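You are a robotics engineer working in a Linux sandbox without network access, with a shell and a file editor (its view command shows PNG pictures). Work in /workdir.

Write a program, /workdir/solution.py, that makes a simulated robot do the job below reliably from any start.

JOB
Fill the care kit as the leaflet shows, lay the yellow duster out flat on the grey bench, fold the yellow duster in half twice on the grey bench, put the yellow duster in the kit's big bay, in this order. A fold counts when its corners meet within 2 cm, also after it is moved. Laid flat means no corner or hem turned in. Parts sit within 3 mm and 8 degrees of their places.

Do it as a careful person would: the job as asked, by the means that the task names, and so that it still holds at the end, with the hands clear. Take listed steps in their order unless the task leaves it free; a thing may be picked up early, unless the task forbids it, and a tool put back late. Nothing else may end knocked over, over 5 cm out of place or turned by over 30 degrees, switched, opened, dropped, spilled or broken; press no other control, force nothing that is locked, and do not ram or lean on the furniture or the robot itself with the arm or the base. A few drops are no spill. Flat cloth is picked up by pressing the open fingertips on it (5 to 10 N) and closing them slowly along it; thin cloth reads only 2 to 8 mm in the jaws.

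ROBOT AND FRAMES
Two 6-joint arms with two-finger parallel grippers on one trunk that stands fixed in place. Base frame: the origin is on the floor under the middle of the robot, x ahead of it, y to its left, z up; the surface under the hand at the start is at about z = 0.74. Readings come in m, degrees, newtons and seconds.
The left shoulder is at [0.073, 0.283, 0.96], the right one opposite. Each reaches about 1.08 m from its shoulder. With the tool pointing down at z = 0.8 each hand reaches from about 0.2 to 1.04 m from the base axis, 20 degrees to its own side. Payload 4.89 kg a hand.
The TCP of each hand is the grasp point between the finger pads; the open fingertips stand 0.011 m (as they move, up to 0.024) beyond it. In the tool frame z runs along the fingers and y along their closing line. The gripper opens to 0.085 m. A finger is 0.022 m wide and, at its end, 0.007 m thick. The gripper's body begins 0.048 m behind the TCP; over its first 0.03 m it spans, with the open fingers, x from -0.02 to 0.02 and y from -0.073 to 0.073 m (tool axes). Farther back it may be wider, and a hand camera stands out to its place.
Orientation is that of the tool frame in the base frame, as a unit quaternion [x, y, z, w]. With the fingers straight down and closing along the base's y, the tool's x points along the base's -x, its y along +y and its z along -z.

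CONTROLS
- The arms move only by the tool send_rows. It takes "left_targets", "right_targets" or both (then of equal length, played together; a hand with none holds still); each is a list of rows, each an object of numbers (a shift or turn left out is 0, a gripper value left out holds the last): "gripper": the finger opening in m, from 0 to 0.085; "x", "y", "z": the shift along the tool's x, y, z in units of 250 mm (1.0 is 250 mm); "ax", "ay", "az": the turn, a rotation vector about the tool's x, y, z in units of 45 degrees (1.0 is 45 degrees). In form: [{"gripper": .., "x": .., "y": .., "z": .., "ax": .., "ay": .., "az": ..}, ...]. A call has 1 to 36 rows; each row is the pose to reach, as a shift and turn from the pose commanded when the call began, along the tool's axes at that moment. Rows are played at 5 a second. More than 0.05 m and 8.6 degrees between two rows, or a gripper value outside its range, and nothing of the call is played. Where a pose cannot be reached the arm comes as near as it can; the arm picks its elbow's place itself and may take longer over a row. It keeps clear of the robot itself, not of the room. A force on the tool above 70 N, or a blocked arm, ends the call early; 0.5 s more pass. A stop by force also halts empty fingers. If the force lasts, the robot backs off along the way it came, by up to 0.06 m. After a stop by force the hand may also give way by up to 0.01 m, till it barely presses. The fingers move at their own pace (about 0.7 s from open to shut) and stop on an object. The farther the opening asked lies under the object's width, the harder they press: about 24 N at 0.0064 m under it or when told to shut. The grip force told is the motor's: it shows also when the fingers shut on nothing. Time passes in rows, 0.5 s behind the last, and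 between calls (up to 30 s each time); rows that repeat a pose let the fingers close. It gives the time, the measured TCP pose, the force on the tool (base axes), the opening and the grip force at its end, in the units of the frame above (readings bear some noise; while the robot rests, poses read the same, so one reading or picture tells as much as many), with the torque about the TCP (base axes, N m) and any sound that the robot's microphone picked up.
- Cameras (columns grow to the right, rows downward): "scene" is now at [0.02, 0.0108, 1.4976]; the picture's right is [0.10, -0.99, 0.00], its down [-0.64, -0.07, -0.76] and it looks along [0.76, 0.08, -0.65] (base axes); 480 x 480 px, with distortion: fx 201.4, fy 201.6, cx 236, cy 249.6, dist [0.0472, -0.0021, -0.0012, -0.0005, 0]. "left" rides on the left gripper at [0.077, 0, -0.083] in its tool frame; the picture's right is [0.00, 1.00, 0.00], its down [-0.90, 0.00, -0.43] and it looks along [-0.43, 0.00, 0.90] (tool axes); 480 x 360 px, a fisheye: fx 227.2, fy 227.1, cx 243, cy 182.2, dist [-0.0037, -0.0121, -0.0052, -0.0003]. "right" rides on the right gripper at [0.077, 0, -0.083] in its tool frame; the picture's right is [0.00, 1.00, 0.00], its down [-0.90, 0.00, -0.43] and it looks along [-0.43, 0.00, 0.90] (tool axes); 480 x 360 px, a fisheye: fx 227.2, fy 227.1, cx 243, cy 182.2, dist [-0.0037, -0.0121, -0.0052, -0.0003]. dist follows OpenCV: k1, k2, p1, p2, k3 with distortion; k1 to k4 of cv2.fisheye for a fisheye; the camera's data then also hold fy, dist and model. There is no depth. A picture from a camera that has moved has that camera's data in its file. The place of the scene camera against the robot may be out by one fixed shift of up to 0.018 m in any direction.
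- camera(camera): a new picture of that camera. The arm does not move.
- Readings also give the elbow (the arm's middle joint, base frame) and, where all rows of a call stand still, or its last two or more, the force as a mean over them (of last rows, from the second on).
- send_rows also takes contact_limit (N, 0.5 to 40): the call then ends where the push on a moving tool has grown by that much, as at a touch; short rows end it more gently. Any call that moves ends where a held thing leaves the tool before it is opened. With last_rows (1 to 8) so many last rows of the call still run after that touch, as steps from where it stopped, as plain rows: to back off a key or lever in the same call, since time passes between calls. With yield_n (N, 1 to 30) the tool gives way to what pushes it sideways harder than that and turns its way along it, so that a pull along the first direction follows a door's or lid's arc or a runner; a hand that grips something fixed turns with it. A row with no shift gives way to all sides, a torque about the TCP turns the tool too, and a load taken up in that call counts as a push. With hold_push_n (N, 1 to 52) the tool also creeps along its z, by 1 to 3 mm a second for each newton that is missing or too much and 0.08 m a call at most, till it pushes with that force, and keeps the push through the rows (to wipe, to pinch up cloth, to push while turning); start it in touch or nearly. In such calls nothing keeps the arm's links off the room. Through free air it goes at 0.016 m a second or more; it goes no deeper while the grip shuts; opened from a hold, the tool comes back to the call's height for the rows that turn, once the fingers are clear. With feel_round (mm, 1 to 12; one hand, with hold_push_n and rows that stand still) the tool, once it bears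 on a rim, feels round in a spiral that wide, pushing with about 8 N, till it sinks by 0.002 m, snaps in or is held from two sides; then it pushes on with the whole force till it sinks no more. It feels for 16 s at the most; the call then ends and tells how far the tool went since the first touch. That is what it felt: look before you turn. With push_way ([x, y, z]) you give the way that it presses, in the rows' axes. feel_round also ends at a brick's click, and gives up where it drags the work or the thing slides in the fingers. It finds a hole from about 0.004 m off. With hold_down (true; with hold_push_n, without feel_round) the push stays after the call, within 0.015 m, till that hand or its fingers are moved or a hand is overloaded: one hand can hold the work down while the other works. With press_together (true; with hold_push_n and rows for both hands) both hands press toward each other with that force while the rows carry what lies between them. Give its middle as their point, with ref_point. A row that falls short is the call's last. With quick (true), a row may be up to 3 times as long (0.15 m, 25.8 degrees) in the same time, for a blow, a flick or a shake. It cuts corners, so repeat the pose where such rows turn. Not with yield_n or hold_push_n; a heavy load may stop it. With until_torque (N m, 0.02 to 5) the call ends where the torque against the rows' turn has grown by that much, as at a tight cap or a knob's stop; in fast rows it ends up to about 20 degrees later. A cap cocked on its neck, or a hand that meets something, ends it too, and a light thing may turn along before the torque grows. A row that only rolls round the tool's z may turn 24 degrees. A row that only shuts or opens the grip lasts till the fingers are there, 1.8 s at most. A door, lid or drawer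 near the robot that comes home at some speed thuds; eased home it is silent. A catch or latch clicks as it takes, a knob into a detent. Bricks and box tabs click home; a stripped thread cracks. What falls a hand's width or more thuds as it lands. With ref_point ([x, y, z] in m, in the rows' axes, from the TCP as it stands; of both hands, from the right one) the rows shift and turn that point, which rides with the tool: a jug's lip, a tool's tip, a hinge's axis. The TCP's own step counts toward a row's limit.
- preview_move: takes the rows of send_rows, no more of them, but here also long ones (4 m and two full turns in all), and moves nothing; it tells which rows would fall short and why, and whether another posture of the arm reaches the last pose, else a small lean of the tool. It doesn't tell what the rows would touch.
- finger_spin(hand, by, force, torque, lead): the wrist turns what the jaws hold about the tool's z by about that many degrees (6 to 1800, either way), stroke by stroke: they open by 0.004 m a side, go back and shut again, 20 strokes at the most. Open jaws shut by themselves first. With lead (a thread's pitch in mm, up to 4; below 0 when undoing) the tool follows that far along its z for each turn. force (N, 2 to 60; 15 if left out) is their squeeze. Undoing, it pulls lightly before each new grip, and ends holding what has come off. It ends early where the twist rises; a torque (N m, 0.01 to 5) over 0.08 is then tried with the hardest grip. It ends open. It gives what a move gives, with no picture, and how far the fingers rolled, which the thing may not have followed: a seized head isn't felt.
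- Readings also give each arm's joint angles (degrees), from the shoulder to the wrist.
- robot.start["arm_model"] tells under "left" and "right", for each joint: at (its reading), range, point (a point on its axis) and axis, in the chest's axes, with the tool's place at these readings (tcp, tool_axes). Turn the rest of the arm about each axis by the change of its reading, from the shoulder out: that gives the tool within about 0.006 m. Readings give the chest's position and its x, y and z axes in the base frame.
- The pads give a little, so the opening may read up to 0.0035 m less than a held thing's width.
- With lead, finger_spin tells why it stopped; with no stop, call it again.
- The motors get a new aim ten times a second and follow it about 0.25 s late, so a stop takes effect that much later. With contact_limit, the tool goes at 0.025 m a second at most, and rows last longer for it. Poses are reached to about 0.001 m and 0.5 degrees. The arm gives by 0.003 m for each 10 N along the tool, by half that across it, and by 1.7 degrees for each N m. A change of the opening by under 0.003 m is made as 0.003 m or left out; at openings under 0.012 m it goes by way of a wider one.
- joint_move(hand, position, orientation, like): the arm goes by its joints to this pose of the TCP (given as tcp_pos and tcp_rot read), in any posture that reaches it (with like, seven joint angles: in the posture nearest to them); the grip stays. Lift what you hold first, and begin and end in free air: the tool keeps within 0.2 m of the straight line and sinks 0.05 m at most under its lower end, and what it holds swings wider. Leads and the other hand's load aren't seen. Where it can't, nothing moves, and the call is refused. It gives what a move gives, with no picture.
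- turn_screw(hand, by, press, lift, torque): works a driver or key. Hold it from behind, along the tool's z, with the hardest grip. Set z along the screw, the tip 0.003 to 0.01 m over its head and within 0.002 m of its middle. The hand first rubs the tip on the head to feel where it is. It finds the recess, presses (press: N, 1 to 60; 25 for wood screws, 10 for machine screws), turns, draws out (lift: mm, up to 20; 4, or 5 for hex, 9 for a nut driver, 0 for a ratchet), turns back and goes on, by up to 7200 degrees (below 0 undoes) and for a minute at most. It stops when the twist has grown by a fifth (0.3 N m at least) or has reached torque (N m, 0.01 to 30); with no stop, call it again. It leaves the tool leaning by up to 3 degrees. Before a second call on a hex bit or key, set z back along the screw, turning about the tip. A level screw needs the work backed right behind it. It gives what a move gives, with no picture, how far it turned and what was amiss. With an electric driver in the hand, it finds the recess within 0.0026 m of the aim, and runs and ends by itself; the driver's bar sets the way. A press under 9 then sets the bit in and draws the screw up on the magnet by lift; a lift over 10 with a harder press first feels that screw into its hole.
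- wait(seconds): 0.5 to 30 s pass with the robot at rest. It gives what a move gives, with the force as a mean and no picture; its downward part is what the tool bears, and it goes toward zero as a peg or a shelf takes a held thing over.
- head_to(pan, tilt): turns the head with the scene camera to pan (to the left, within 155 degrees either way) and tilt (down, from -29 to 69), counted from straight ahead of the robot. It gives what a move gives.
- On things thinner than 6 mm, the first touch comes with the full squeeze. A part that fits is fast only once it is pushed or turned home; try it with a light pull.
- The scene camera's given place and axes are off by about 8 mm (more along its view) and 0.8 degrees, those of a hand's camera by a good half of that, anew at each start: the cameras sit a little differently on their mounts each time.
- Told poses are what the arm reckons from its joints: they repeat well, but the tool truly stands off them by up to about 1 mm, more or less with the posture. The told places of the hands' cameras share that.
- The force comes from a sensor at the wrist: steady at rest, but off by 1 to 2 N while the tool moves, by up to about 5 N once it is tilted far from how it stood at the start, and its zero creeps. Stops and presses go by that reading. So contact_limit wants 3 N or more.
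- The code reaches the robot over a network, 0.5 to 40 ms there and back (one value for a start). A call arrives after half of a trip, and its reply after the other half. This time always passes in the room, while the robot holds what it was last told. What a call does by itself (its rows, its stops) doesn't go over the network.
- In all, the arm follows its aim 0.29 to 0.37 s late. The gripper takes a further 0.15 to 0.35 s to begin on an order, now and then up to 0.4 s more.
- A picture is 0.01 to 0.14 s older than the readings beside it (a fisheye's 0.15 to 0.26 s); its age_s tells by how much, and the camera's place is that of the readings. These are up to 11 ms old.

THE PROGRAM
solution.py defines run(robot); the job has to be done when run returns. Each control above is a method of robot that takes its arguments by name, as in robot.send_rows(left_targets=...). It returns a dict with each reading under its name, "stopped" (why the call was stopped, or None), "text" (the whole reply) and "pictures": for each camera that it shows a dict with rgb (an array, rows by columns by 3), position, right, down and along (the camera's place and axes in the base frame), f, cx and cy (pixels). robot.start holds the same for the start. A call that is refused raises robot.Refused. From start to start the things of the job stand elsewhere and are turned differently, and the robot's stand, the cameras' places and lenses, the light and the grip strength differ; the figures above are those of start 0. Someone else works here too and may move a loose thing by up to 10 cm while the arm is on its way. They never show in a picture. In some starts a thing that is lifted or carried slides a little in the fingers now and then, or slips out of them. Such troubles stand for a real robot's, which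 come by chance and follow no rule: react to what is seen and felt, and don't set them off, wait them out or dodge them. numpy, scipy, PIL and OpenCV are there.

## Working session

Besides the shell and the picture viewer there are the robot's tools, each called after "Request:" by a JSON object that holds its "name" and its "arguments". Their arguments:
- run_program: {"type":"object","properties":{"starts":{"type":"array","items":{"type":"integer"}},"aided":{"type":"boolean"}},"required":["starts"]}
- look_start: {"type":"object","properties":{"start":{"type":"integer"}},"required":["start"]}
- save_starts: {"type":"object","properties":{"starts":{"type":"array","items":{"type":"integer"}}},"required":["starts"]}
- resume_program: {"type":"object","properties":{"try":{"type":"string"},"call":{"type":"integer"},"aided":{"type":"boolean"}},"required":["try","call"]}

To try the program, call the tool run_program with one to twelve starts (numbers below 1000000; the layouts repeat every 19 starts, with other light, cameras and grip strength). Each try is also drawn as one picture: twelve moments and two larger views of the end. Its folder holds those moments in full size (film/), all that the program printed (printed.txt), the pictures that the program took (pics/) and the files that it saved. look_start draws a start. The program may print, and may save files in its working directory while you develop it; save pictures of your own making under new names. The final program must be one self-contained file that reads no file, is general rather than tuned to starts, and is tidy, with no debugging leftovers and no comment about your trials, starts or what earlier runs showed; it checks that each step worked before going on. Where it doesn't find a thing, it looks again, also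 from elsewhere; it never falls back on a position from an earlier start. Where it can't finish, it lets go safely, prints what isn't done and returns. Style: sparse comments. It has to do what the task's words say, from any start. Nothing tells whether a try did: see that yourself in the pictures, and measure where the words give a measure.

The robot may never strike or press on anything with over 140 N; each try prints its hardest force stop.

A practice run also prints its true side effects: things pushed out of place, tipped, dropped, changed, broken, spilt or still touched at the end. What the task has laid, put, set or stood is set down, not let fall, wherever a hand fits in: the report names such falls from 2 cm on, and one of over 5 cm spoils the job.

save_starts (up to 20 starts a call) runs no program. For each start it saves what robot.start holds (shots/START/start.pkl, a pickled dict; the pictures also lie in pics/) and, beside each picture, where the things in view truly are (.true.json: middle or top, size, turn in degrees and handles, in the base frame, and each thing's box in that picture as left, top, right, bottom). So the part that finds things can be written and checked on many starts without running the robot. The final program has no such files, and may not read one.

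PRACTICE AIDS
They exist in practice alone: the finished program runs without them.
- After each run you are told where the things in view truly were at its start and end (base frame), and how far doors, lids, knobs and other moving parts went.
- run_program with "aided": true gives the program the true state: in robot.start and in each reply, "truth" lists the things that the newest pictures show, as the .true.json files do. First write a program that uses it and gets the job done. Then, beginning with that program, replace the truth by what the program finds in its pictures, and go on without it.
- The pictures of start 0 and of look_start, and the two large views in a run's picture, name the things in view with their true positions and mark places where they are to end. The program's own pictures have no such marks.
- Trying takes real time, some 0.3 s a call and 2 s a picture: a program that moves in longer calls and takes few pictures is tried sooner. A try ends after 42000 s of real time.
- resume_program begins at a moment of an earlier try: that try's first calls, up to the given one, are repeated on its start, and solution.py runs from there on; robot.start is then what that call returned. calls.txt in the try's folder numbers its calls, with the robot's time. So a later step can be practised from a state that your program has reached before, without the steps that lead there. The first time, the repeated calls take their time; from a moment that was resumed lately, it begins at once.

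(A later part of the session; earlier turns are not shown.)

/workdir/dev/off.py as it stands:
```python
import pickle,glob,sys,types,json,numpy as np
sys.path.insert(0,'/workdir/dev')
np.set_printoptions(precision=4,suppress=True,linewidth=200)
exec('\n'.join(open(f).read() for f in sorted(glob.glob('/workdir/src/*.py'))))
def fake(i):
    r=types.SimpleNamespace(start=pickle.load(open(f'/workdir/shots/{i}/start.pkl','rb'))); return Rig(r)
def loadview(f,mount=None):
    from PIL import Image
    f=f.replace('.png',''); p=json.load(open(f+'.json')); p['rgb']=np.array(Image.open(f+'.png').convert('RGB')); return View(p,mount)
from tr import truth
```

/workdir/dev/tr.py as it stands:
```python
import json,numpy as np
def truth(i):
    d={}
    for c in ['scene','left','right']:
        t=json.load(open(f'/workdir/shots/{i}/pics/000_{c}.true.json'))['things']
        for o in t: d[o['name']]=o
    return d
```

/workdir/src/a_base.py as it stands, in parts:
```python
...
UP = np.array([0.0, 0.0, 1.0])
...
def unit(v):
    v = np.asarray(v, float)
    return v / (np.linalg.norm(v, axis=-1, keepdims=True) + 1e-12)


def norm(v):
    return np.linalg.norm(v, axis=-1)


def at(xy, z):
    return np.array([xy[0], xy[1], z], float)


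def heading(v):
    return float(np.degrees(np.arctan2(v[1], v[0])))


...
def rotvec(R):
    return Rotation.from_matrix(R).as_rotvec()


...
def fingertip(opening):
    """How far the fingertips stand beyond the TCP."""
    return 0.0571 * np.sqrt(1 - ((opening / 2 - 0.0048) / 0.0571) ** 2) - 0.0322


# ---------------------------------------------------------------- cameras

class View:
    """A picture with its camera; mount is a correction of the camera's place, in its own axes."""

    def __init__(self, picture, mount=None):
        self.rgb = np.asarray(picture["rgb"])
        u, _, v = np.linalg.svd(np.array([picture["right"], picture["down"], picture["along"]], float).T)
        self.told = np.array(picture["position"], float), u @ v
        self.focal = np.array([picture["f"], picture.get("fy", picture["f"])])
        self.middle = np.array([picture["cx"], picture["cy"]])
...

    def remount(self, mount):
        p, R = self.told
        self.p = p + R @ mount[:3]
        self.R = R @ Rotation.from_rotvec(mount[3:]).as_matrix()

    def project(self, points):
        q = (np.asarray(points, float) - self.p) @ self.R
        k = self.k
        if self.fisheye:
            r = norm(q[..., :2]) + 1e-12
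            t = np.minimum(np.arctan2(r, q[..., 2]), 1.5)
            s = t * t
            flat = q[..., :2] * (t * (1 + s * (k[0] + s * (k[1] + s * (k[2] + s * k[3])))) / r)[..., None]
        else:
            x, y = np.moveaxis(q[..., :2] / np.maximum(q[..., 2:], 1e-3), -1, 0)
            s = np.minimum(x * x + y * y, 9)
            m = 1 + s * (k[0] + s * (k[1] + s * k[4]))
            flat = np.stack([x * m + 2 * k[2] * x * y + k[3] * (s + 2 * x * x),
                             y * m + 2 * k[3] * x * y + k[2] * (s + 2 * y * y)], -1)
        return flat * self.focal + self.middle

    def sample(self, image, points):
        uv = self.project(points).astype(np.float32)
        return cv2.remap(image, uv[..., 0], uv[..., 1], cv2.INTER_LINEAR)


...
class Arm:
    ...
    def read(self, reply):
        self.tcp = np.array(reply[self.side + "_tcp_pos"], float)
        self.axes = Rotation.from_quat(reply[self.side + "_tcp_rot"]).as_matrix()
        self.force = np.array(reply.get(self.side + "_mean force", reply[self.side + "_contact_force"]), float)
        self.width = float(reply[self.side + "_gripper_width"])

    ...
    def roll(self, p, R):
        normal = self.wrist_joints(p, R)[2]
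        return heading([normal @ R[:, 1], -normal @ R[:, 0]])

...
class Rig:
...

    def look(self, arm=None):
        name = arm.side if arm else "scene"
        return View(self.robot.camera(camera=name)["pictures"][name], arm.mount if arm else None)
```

View /workdir/dev/a.png

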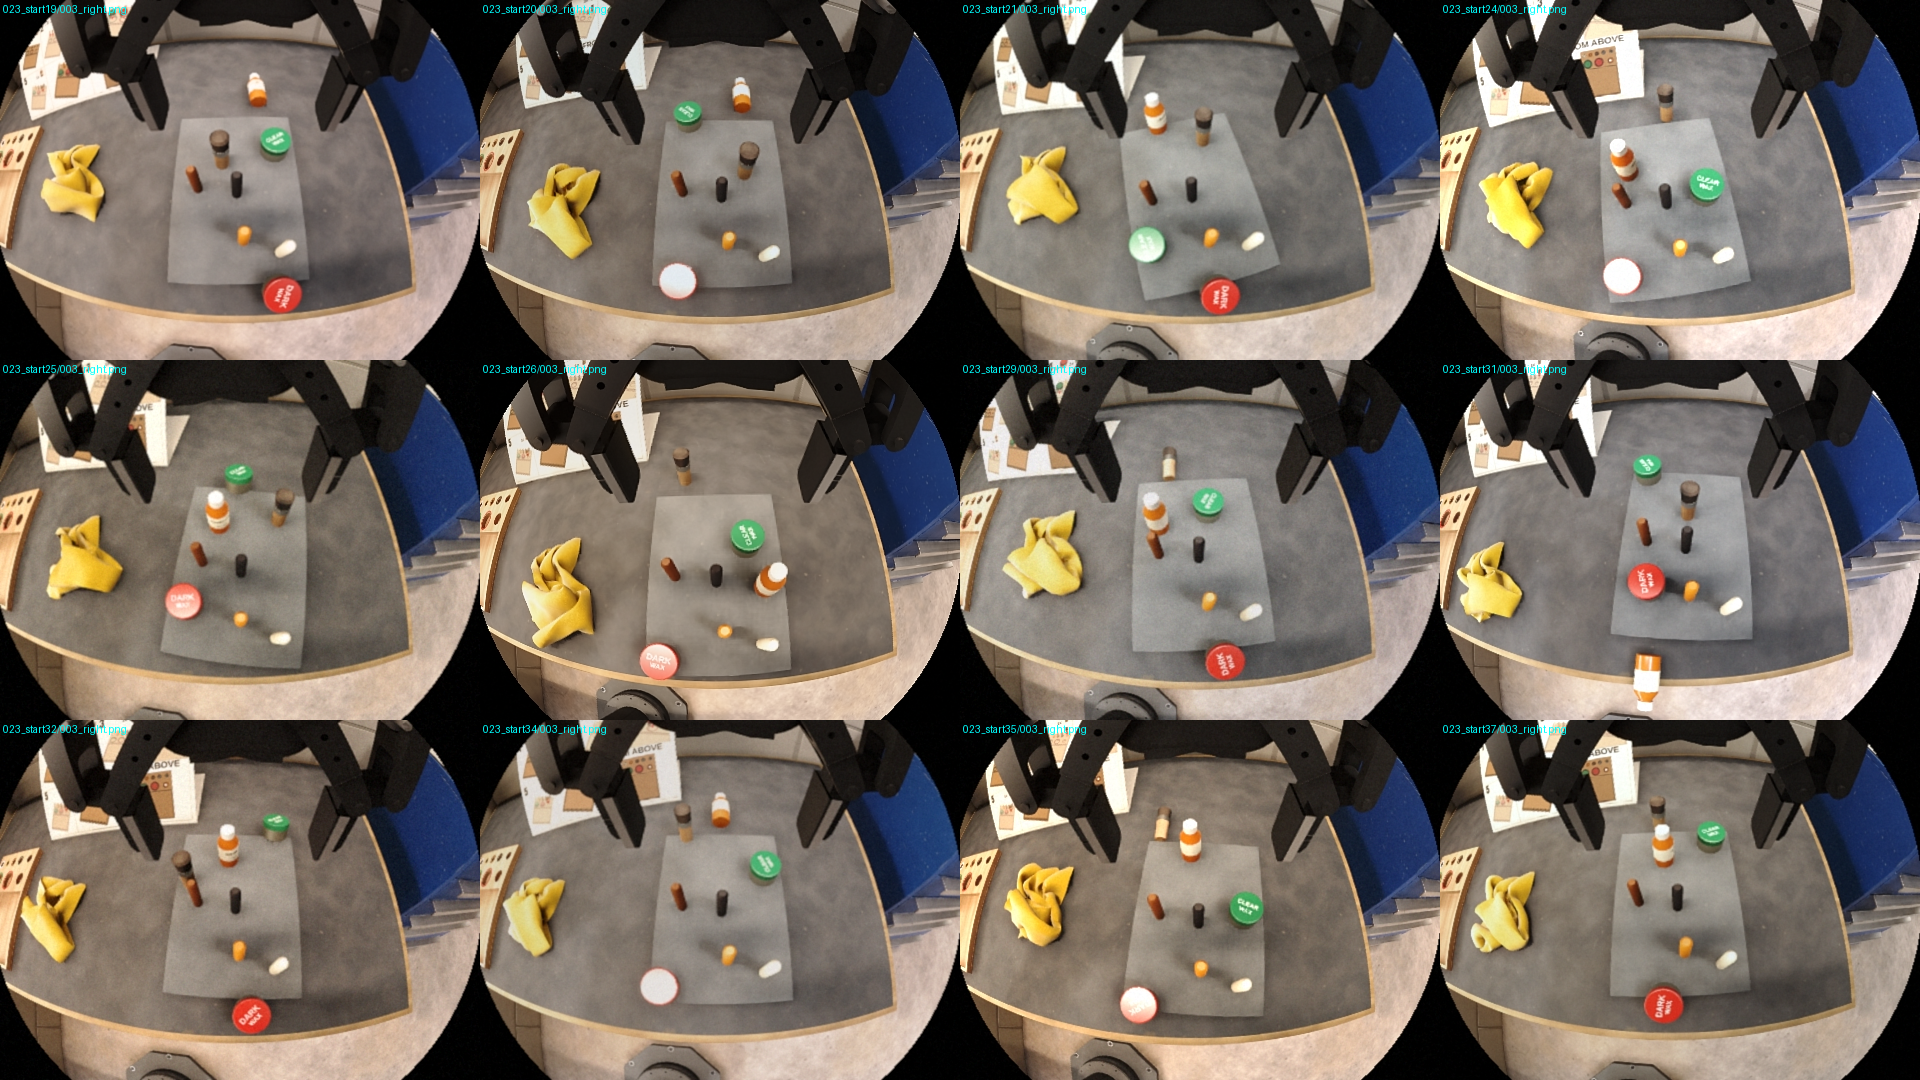

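View /workdir/dev/b.png

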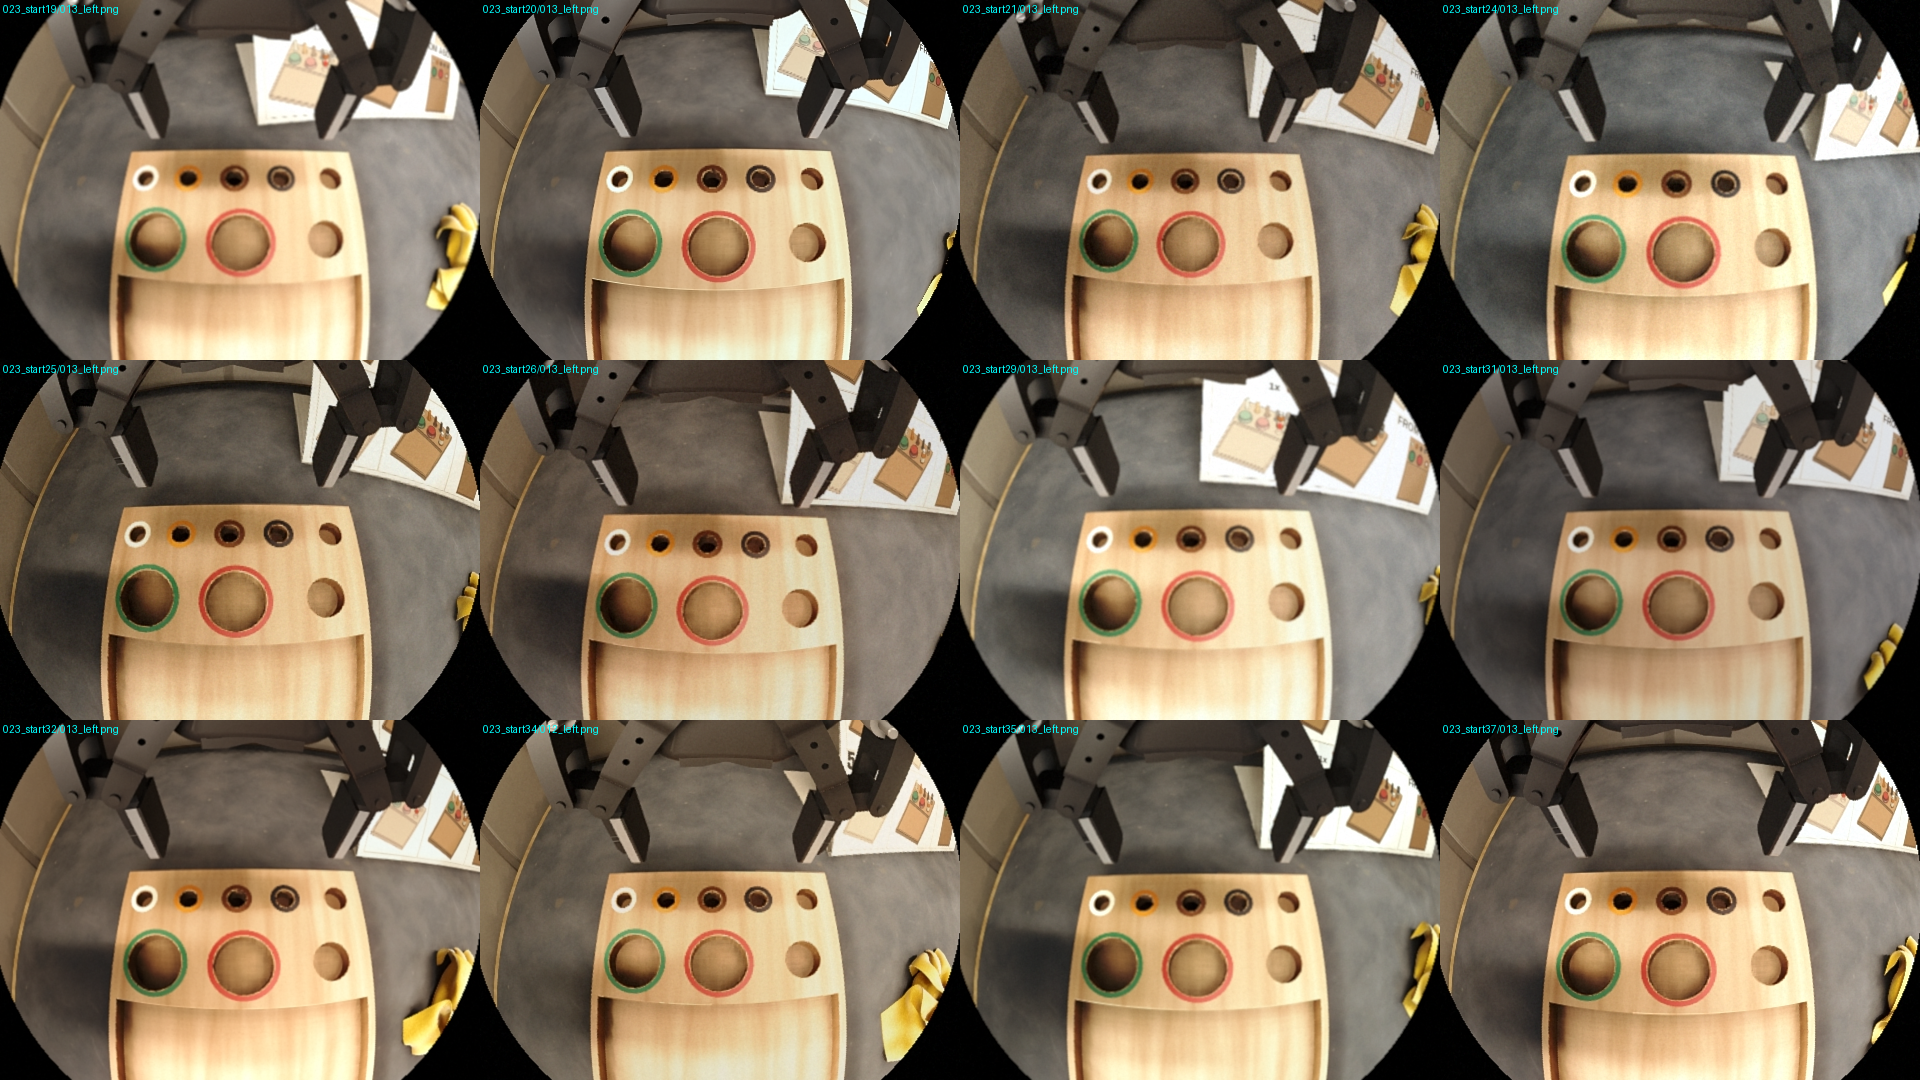

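```bash
cd /workdir && cat >> dev/off.py <<'EOF'
N=['cream filler stick','orange filler stick','brown filler stick','black filler stick','round wax brush','green wax tin','red wax tin','oil bottle']
def pics(run,cam): return sorted(glob.glob(f'/workdir/runs/{run}/pics/*_{cam}.png'))
def runs(prefix): return sorted((d.split('/')[-1] for d in glob.glob(f'/workdir/runs/{prefix}_*')),key=lambda s:int(s.split('start')[1]))
def lay(run): return int(run.split('start')[1])%19
EOF
cat > dev/t.py <<'EOF'
from off import *
# side-on rectified crops
def crop(v,c,axis,half=.05,w=.03,cell=.00025):
    side=unit(np.cross(axis,v.p-c)); a,b=np.meshgrid(np.arange(half,-half,-cell),np.arange(-w,w,cell),indexing='ij')
    uv=v.project(c+a[...,None]*axis+b[...,None]*side).astype(np.float32)
    im=cv2.remap(v.rgb,uv[...,0],uv[...,1],cv2.INTER_CUBIC)
    im[::40,:8]=255; im[:8,::40]=255
    return im
out=[]
for run,k,n,ax in [('023_start20',13,7,[1,0,0]),('023_start35',10,4,[1,0,0]),('023_start29',10,4,[1,0,0]),('023_start20',10,4,UP),('023_start32',13,7,UP),('023_start20',9,3,UP),('023_start20',8,2,UP),('023_start20',11,5,UP)]:
    v=loadview(pics(run,'right')[k]); out.append(crop(v,np.array(truth(lay(run))[N[n]]['centre']),np.array(ax,float)))
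cv2.imwrite('/workdir/dev/a.png',np.hstack(out)[...,::-1])
EOF
python3 dev/t.py
```

```text
(no output)
```

View /workdir/dev/a.png

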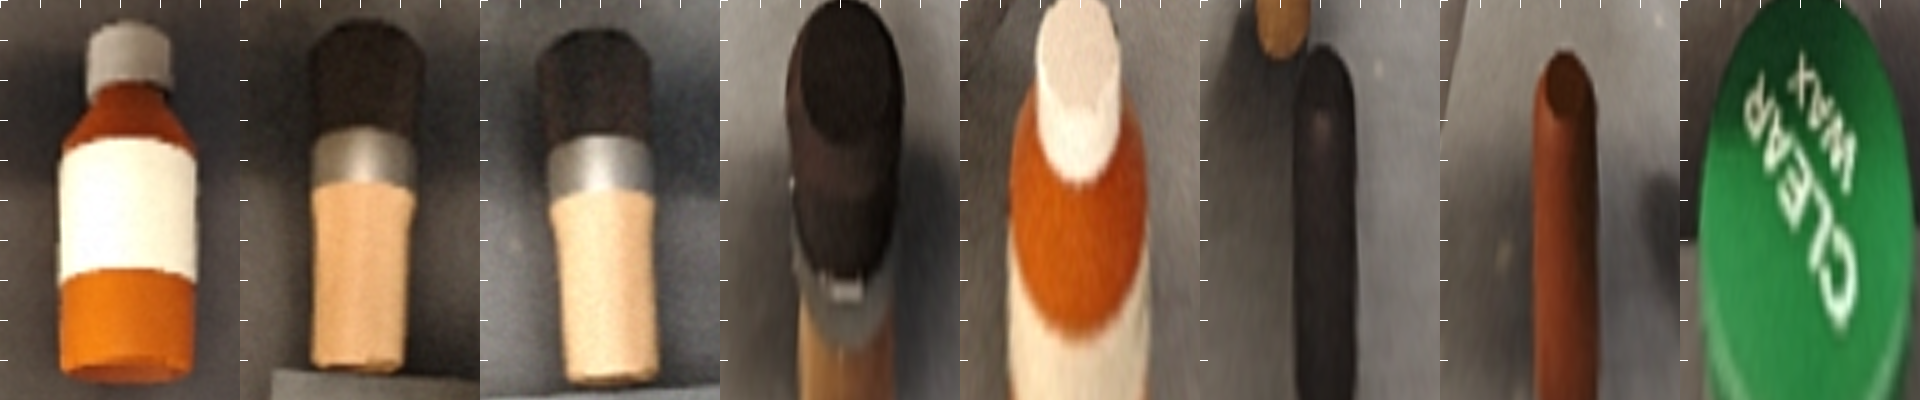

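```bash
cd /workdir && python3 - <<'EOF'
import re
s=open('src/a_base.py').read()
old=s[s.index('# ---------------------------------------------------------------- cameras'):s.index('    def remount(self, mount):')]
new='''def hand_boxes(opening):
    """Boxes (middles, half sizes) that fill the gripper, in the tool frame."""
    half, tip = opening / 2, fingertip(opening)
    finger = [(0.011, half, half + 0.0075, tip - 0.038, tip),
              (0.011, half, half + 0.015, tip - 0.045, tip - 0.018),
              (0.02, half - 0.004, half + 0.031, tip - 0.075, tip - 0.04),
              (0.02, 0, 0.05 + 0.55 * half, -0.11, -0.062)]
    boxes = [([-x, a, near], [x, b, far]) for x, *ys, near, far in finger for a, b in (ys, (-ys[1], -ys[0]))]
    boxes += [([-0.032, -0.04, -0.1], [0.032, 0.04, -0.07]), ([-0.045, -0.045, -0.3], [0.045, 0.045, -0.1]),
              ([0.03, -0.025, -0.125], [0.1, 0.025, -0.07])]
    low, high = np.array(boxes).transpose(1, 0, 2)
    return (low + high) / 2, (high - low) / 2


# ---------------------------------------------------------------- cameras

class View:
    """A picture of a hand's fisheye camera; mount is a correction of the camera's place, in its own axes."""

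    def __init__(self, picture, hand, mount):
        self.rgb = np.asarray(picture["rgb"])
        u, _, v = np.linalg.svd(np.array([picture["right"], picture["down"], picture["along"]], float).T)
        self.told = np.array(picture["position"], float), u @ v
        self.focal = np.array([picture["f"], picture["fy"]])
        self.middle = np.array([picture["cx"], picture["cy"]])
        self.k = np.array(picture["dist"], float)
        self.hand = hand
        self.remount(mount)
        self.clear = self.unhidden()
        self.colour = self.balanced()

    def unhidden(self):
        """1 where the picture shows the room, 0 on the gripper and at the rim."""
        p, R, opening = self.hand
        clear = np.zeros(self.rgb.shape[:2], np.uint8)
        cv2.circle(clear, tuple(self.middle.astype(int).tolist()), int(self.focal[0]), 1, -1)
        corners = np.array(list(itertools.product((-1, 1), repeat=3)))
        for middle, size in list(zip(*hand_boxes(opening)))[:-2]:
            box = p + (middle + corners * (size + 0.002)) @ R.T
            cv2.fillConvexPoly(clear, cv2.convexHull(self.project(box).astype(np.int32)), 0)
        clear[[0, -1]] = clear[:, [0, -1]] = 0
        return cv2.erode(clear, np.ones((3, 3))).astype(np.float32)

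    def balanced(self):
        """The picture in units of the bench's grey."""
        rgb = self.rgb.astype(np.float32)
        pixels = cv2.blur(rgb, (5, 5))[self.clear > 0][::7]
        pixels = pixels[(pixels.max(1) > 35) & (pixels.max(1) < 190)] + 1
        grey = np.ones(3)
        for tolerance in (0.25, 0.15, 0.1):
            tint = pixels / grey
            spread = np.ptp(tint, axis=1) / tint.max(1)
            grey = np.median(pixels[spread <= max(tolerance, np.percentile(spread, 5))], 0)
        return (rgb / grey).astype(np.float32)

'''
s=s.replace(old,new)
old=s[s.index('        k = self.k\n'):s.index('    def sample(self, image, points):')]
new='''        r = norm(q[..., :2]) + 1e-12
        angle = np.minimum(np.arctan2(r, q[..., 2]), 1.5)
        bent = angle * np.polyval([*self.k[::-1], 1], angle ** 2)
        return q[..., :2] * (bent / r)[..., None] * self.focal + self.middle

'''
s=s.replace(old,new)
s=s.replace('''        uv = self.project(points).astype(np.float32)
        return cv2.remap(image, uv[..., 0], uv[..., 1], cv2.INTER_LINEAR)
''','''        return pick(image, self.project(points))
''')
s=s.replace('''class View:''','''def pick(image, uv):
    """The image's values at these pixels; 0 outside it."""
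    flat = np.asarray(uv, np.float32).reshape(-1, 2)
    padded = np.resize(flat, (len(flat) // 1024 + 1, 1024, 2)) if len(flat) else np.zeros((1, 1, 2), np.float32)
    values = cv2.remap(image, padded, None, cv2.INTER_LINEAR).reshape(-1, *image.shape[2:])
    return values[:len(flat)].reshape(*np.shape(uv)[:-1], *image.shape[2:])


class View:''')
old=s[s.index('    def look(self, arm=None):'):]
new='''    def look(self, arm):
        reply = self.robot.camera(camera=arm.side)
        arm.read(reply)
        return View(reply["pictures"][arm.side], (arm.tcp, arm.axes, arm.width), arm.mount)
'''
s=s.replace(old,new)
open('src/a_base.py','w').write(s)
s=open('dev/off.py').read()
s=s.replace("def loadview(f,mount=None):","def loadview(f,mount=None,opening=0.085):").replace("return View(p,mount)","""C=np.array([p['right'],p['down'],p['along']]).T; T=np.array([[0,1,0],[-.9026,0,-.4304],[-.4304,0,.9026]]).T
    R=C@T.T; return View(p,(np.array(p['position'])-R@[.077,0,-.083],R,opening),np.zeros(6) if mount is None else mount)""").replace("convert('RGB')); C=","convert('RGB'))\n    C=")
open('dev/off.py','w').write(s)
EOF
cat > src/b1_fit.py <<'EOF'


# ---------------------------------------------------------------- fitting models to pictures

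def edge_offsets(view, points, tangents, reach):
    """For points on edges: the pixels to the edge in the picture, their change per metre, and the edge's strength."""
    uv = view.project(points)
    change = (view.project(points[:, None] + 1e-4 * np.eye(3)) - uv[:, None]) / 1e-4
    along = unit(np.einsum("nk,nkj->nj", tangents, change))
    across = along[:, ::-1] * [1, -1]
    slope = np.einsum("nkj,nj->nk", change, across)
    steps = np.arange(-14, 14.1, 0.5)
    line = uv[:, None] + steps[:, None] * across[:, None]
    profile = np.sqrt(sum(pick(view.colour, line + s * along[:, None]) for s in (-1, 0, 1)) / 3)
    jump = profile[:, 4:] - profile[:, :-4]
    strength = np.hypot(0.6 * jump.mean(-1), norm(jump - jump.mean(-1, keepdims=True)))
    before, here, after = strength[:, :-2], strength[:, 1:-1], strength[:, 2:]
    steps = steps[3:-3]
    window = 0.8 + reach * norm(slope)
    peaks = ((here >= before) & (here > after)) * np.sqrt(here) * np.exp(-0.5 * (steps / window[:, None]) ** 2)
    best = np.arange(len(uv)), peaks.argmax(1)
    offset = steps[best[1]] + 0.25 * (before - after)[best] / np.minimum((before - 2 * here + after)[best], -1e-6)
    seen = pick(view.clear, uv) * pick(view.clear, uv + offset[:, None] * across) > 0.99
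    return offset, slope, here[best] * seen * (peaks[best] > 0), seen


def fit(things, views, others=(), reaches=(0.005, 0.004, 0.003, 0.002, 0.001, 0.001), mount=None):
    """Moves the things (and the camera's mount, if given) until their edges lie on those in the views."""
    size = 6 * len(things) + 6
    priors = [thing.prior() for thing in things]
    for reach in reaches:
        rows, offsets, weights, owners = [], [], [], []
        for view, (k, thing) in itertools.product(views, enumerate(things)):
            points, tangents = thing.edges(view.p)
            for other in (*things, *others):
                shown = ~other.hides(points, view.p)
                points, tangents = points[shown], tangents[shown]
            offset, slope, strength, seen = edge_offsets(view, points, tangents, reach)
            row = np.zeros((len(points), size))
            row[:, 6 * k:6 * k + 6] = np.hstack([slope, np.cross(points - thing.p, slope)])
            if mount is not None:
                row[:, -6:] = -np.hstack([slope @ view.R, np.cross(points - view.p, slope) @ view.R])
            rows.append(row[seen])
            offsets.append(offset[seen])
            weights.append(np.clip(strength[seen] / 0.06 - 0.25, 0, 1))
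            owners.append(np.full(seen.sum(), k))
        rows, offsets, weights, owners = map(np.concatenate, (rows, offsets, weights, owners))
        stiffness, pull = np.zeros((size, size)), np.zeros(size)
        for k, (thing, (p, R, matrix)) in enumerate(zip(things, priors)):
            stiffness[6 * k:6 * k + 6, 6 * k:6 * k + 6] = matrix
            pull[6 * k:6 * k + 6] = matrix @ np.hstack([p - thing.p, rotvec(R @ thing.R.T)])
        stiffness[-6:, -6:] = np.diag(np.repeat([0.002, 0.004], 3) ** -2.0)
        pull[-6:] = 0 if mount is None else -stiffness[-6:, -6:] @ mount
        step = np.zeros(size)
        for scale in np.geomspace(1200 * reach, 0.4 + 250 * reach, 5):
            weighted = rows.T * weights / (1 + ((offsets - rows @ step) / scale) ** 2) ** 2
            step = np.linalg.solve(weighted @ rows + stiffness, weighted @ offsets + pull)
        for k, thing in enumerate(things):
            thing.p = thing.p + step[6 * k:6 * k + 3]
            thing.R = Rotation.from_rotvec(step[6 * k + 3:6 * k + 6]).as_matrix() @ thing.R
            thing.seen = int((owners == k).sum())
            thing.sharp = (weights * (abs(offsets - rows @ step) < 1.1))[owners == k].sum() / (thing.seen + 5)
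        if mount is not None:
            mount += step[-6:]
            for view in views:
                view.remount(mount)


def ring(radius, spacing=0.003):
    angles = np.linspace(0, 2 * np.pi, max(8, int(2 * np.pi * radius / spacing)), endpoint=False)
    return np.stack([np.cos(angles), np.sin(angles), 0 * angles], -1)


def rectangle(low, high, spacing=0.008):
    """Points and tangents along a level rectangle's sides."""
    corners = np.array([at(low, 0), [high[0], low[1], 0], at(high, 0), [low[0], high[1], 0]])
    sides = [(np.linspace(a, b, int(norm(b - a) / spacing))[1:-1], unit(b - a))
             for a, b in zip(corners, np.roll(corners, -1, 0))]
    return np.vstack([p for p, _ in sides]), np.vstack([np.tile(t, (len(p), 1)) for p, t in sides])
EOF
cat > dev/t.py <<'EOF'
from off import *
HOLES=np.array([[.132,.096,.014],[.132,.051,.014],[.132,.006,.014],[.132,-.039,.014],[.132,-.091,.01175],[.071,.078,.03],[.071,0,.03],[.071,-.078,.0175]])
LINES=[-.165,-.12,.165,.12,-.157,-.112,.035,.112]
class Tray:
    def __init__(s,p): s.p=p; s.R=np.eye(3)
    def prior(s): return s.p,s.R,np.diag(np.array([.02,.02,1e-5,1e-5,1e-5,.1])**-2.)
    def hides(s,p,e): return np.zeros(len(p),bool)
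    def edges(s,eye):
        P,T=[],[]
        for x,y,r in HOLES:
            c=ring(r); P.append([x,y,0]+r*c); T.append(np.cross(UP,c))
        for l in (LINES[:4],LINES[4:]):
            p,t=rectangle(l[:2],l[2:]); P.append(p); T.append(t)
        return s.p+np.vstack(P)@s.R.T,np.vstack(T)@s.R.T
for it in range(2):
  res=[]
  for run in runs('023'):
    T=truth(lay(run)); c=np.array(T['care kit tray']['centre']); t=Tray(at(c,.762))
    V=[loadview(f) for f in pics(run,'left')[1:]]; m=np.zeros(6)
    fit([t],V,reaches=(.006,.005,.004,.003,.002,.001,.001),mount=m)
    if it: print(run,(t.p-at(c,.762))*1000,heading(t.R[:,0]).__round__(2),m*1000,t.sharp.round(2))
    r=[]
    for x,y,rad in HOLES:
        A=[];b=[]
        for v in V:
            cc=ring(rad,.001); o,g,s,seen=edge_offsets(v,t.p+([x,y,0]+rad*cc)@t.R.T,np.cross(UP,cc),.001)
            k=(s>.04)&(abs(o)<3); A.append(np.c_[g[:,:2],(g*cc).sum(1)][k]); b.append(o[k])
        A=np.vstack(A);b=np.hstack(b); r+=list(least_squares(lambda z:A@z/1000-b,[0,0,0],loss='cauchy',f_scale=.4).x)
    for j in range(8):
        l=LINES[j//4*4:j//4*4+4]; p,tt=rectangle(l[:2],l[2:],.004); k=abs(p[:,j%2]-LINES[j])<1e-6; d=[]
        for v in V:
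            o,g,s,seen=edge_offsets(v,t.p+p[k]@t.R.T,tt[k],.001); d+=list((o/g[:,j%2])[s>.04])
        r.append(np.median(d)*1000)
    res.append(r)
  res=np.array(res); HOLES+=res[:,:24].mean(0).reshape(8,3)/1000; LINES=list(np.array(LINES)+res[:,24:].mean(0)/1000)
print(HOLES*1000,res[:,:24].std(0).round(2),np.array(LINES)*1000,res[:,24:].std(0).round(2))
out=[]
for v in V[:4]:
    im=cv2.resize((v.colour*100*(.6+.4*v.clear[...,None])).clip(0,255).astype(np.uint8),None,fx=2,fy=2,interpolation=cv2.INTER_CUBIC)
    for u in v.project(t.edges(v.p)[0]): cv2.circle(im,tuple(((u+.25)*2*8).astype(int).tolist()),4,(0,0,255),-1,shift=3)
    out.append(im[::-1,::-1])
cv2.imwrite('/workdir/dev/a.png',np.vstack([np.hstack(out[:2]),np.hstack(out[2:])])[...,::-1])
EOF
time python3 dev/t.py
```

```text
023_start19 [ 1.1995  0.0426 -0.0001] 0.04 [ 2.5432 -1.4382 -4.8161 -8.1233  7.3501 -7.8674] 0.96
023_start20 [ 0.3619 -0.0077  0.0001] -0.04 [ 0.1425  0.1446  5.2126  0.7155 11.225  -5.0769] 0.98
023_start21 [ 0.4609  0.1302 -0.0002] 0.06 [-5.4238 -0.0732 -9.5033 -5.3074  4.5331 -0.6263] 0.98
023_start24 [0.7882 0.1445 0.0001] 0.02 [ 4.5972  2.0104  6.8648 -7.4422  2.9004 -2.2043] 0.98
023_start25 [0.7543 0.29   0.0002] 0.0 [-1.2989 -4.9038  5.5129  0.9977  3.9675 -3.3253] 0.99
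023_start26 [ 1.0342  0.6666 -0.    ] 0.06 [ -1.9947   4.3158   0.7841  -3.1064   2.08   -16.9047] 0.98
023_start29 [0.925  0.1667 0.0001] 0.1 [ 0.0216 -0.9356  3.5339  0.153   4.167   1.7994] 0.95
023_start31 [ 0.5802 -0.4784  0.0001] -0.0 [ 1.379  -1.475   1.1219 -5.711  -2.4162  0.0144] 0.93
023_start32 [ 0.8819 -0.4925  0.0001] 0.17 [ 4.845  -0.177   3.1024 -3.6823  7.5691  0.043 ] 0.98
023_start34 [ 0.4802 -0.3841 -0.0002] -0.05 [ 3.7079  1.3237 -7.0435  0.5786 -4.6677 -0.8442] 0.97
023_start35 [ 0.5221  0.2018 -0.0001] 0.1 [-1.5513  1.3468 -2.1902 -5.1528 13.2937 -1.1836] 0.98
023_start37 [0.7808 0.0447 0.0002] 0.06 [  0.1275  -0.5611   8.8437 -10.8246   7.8976   6.4634] 0.98
[[132.3499  96.1417  14.4576]
 [132.3501  51.0257  13.8768]
 [132.3439   5.9156  13.7269]
 [132.3243 -39.1429  13.6478]
 [131.8359 -90.7176  11.4603]
 [ 71.2211  78.0039  30.2897]
 [ 71.2283  -0.1284  30.3719]
 [ 70.9644 -77.4826  17.2624]] [0.06 0.02 0.06 0.05 0.02 0.05 0.03 0.02 0.09 0.03 0.03 0.1  0.05 0.06 0.18 0.01 0.03 0.08 0.03 0.02 0.06 0.04 0.09 0.1 ] [-165.7556 -120.0565  164.3257  119.9814 -156.8094 -111.5431   33.9811  111.2535] [0.16 0.15 0.11 0.13 0.32 0.07 0.05 0.14]
real	0m7.854s
user	0m7.904s
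sys	0m0.084s
```

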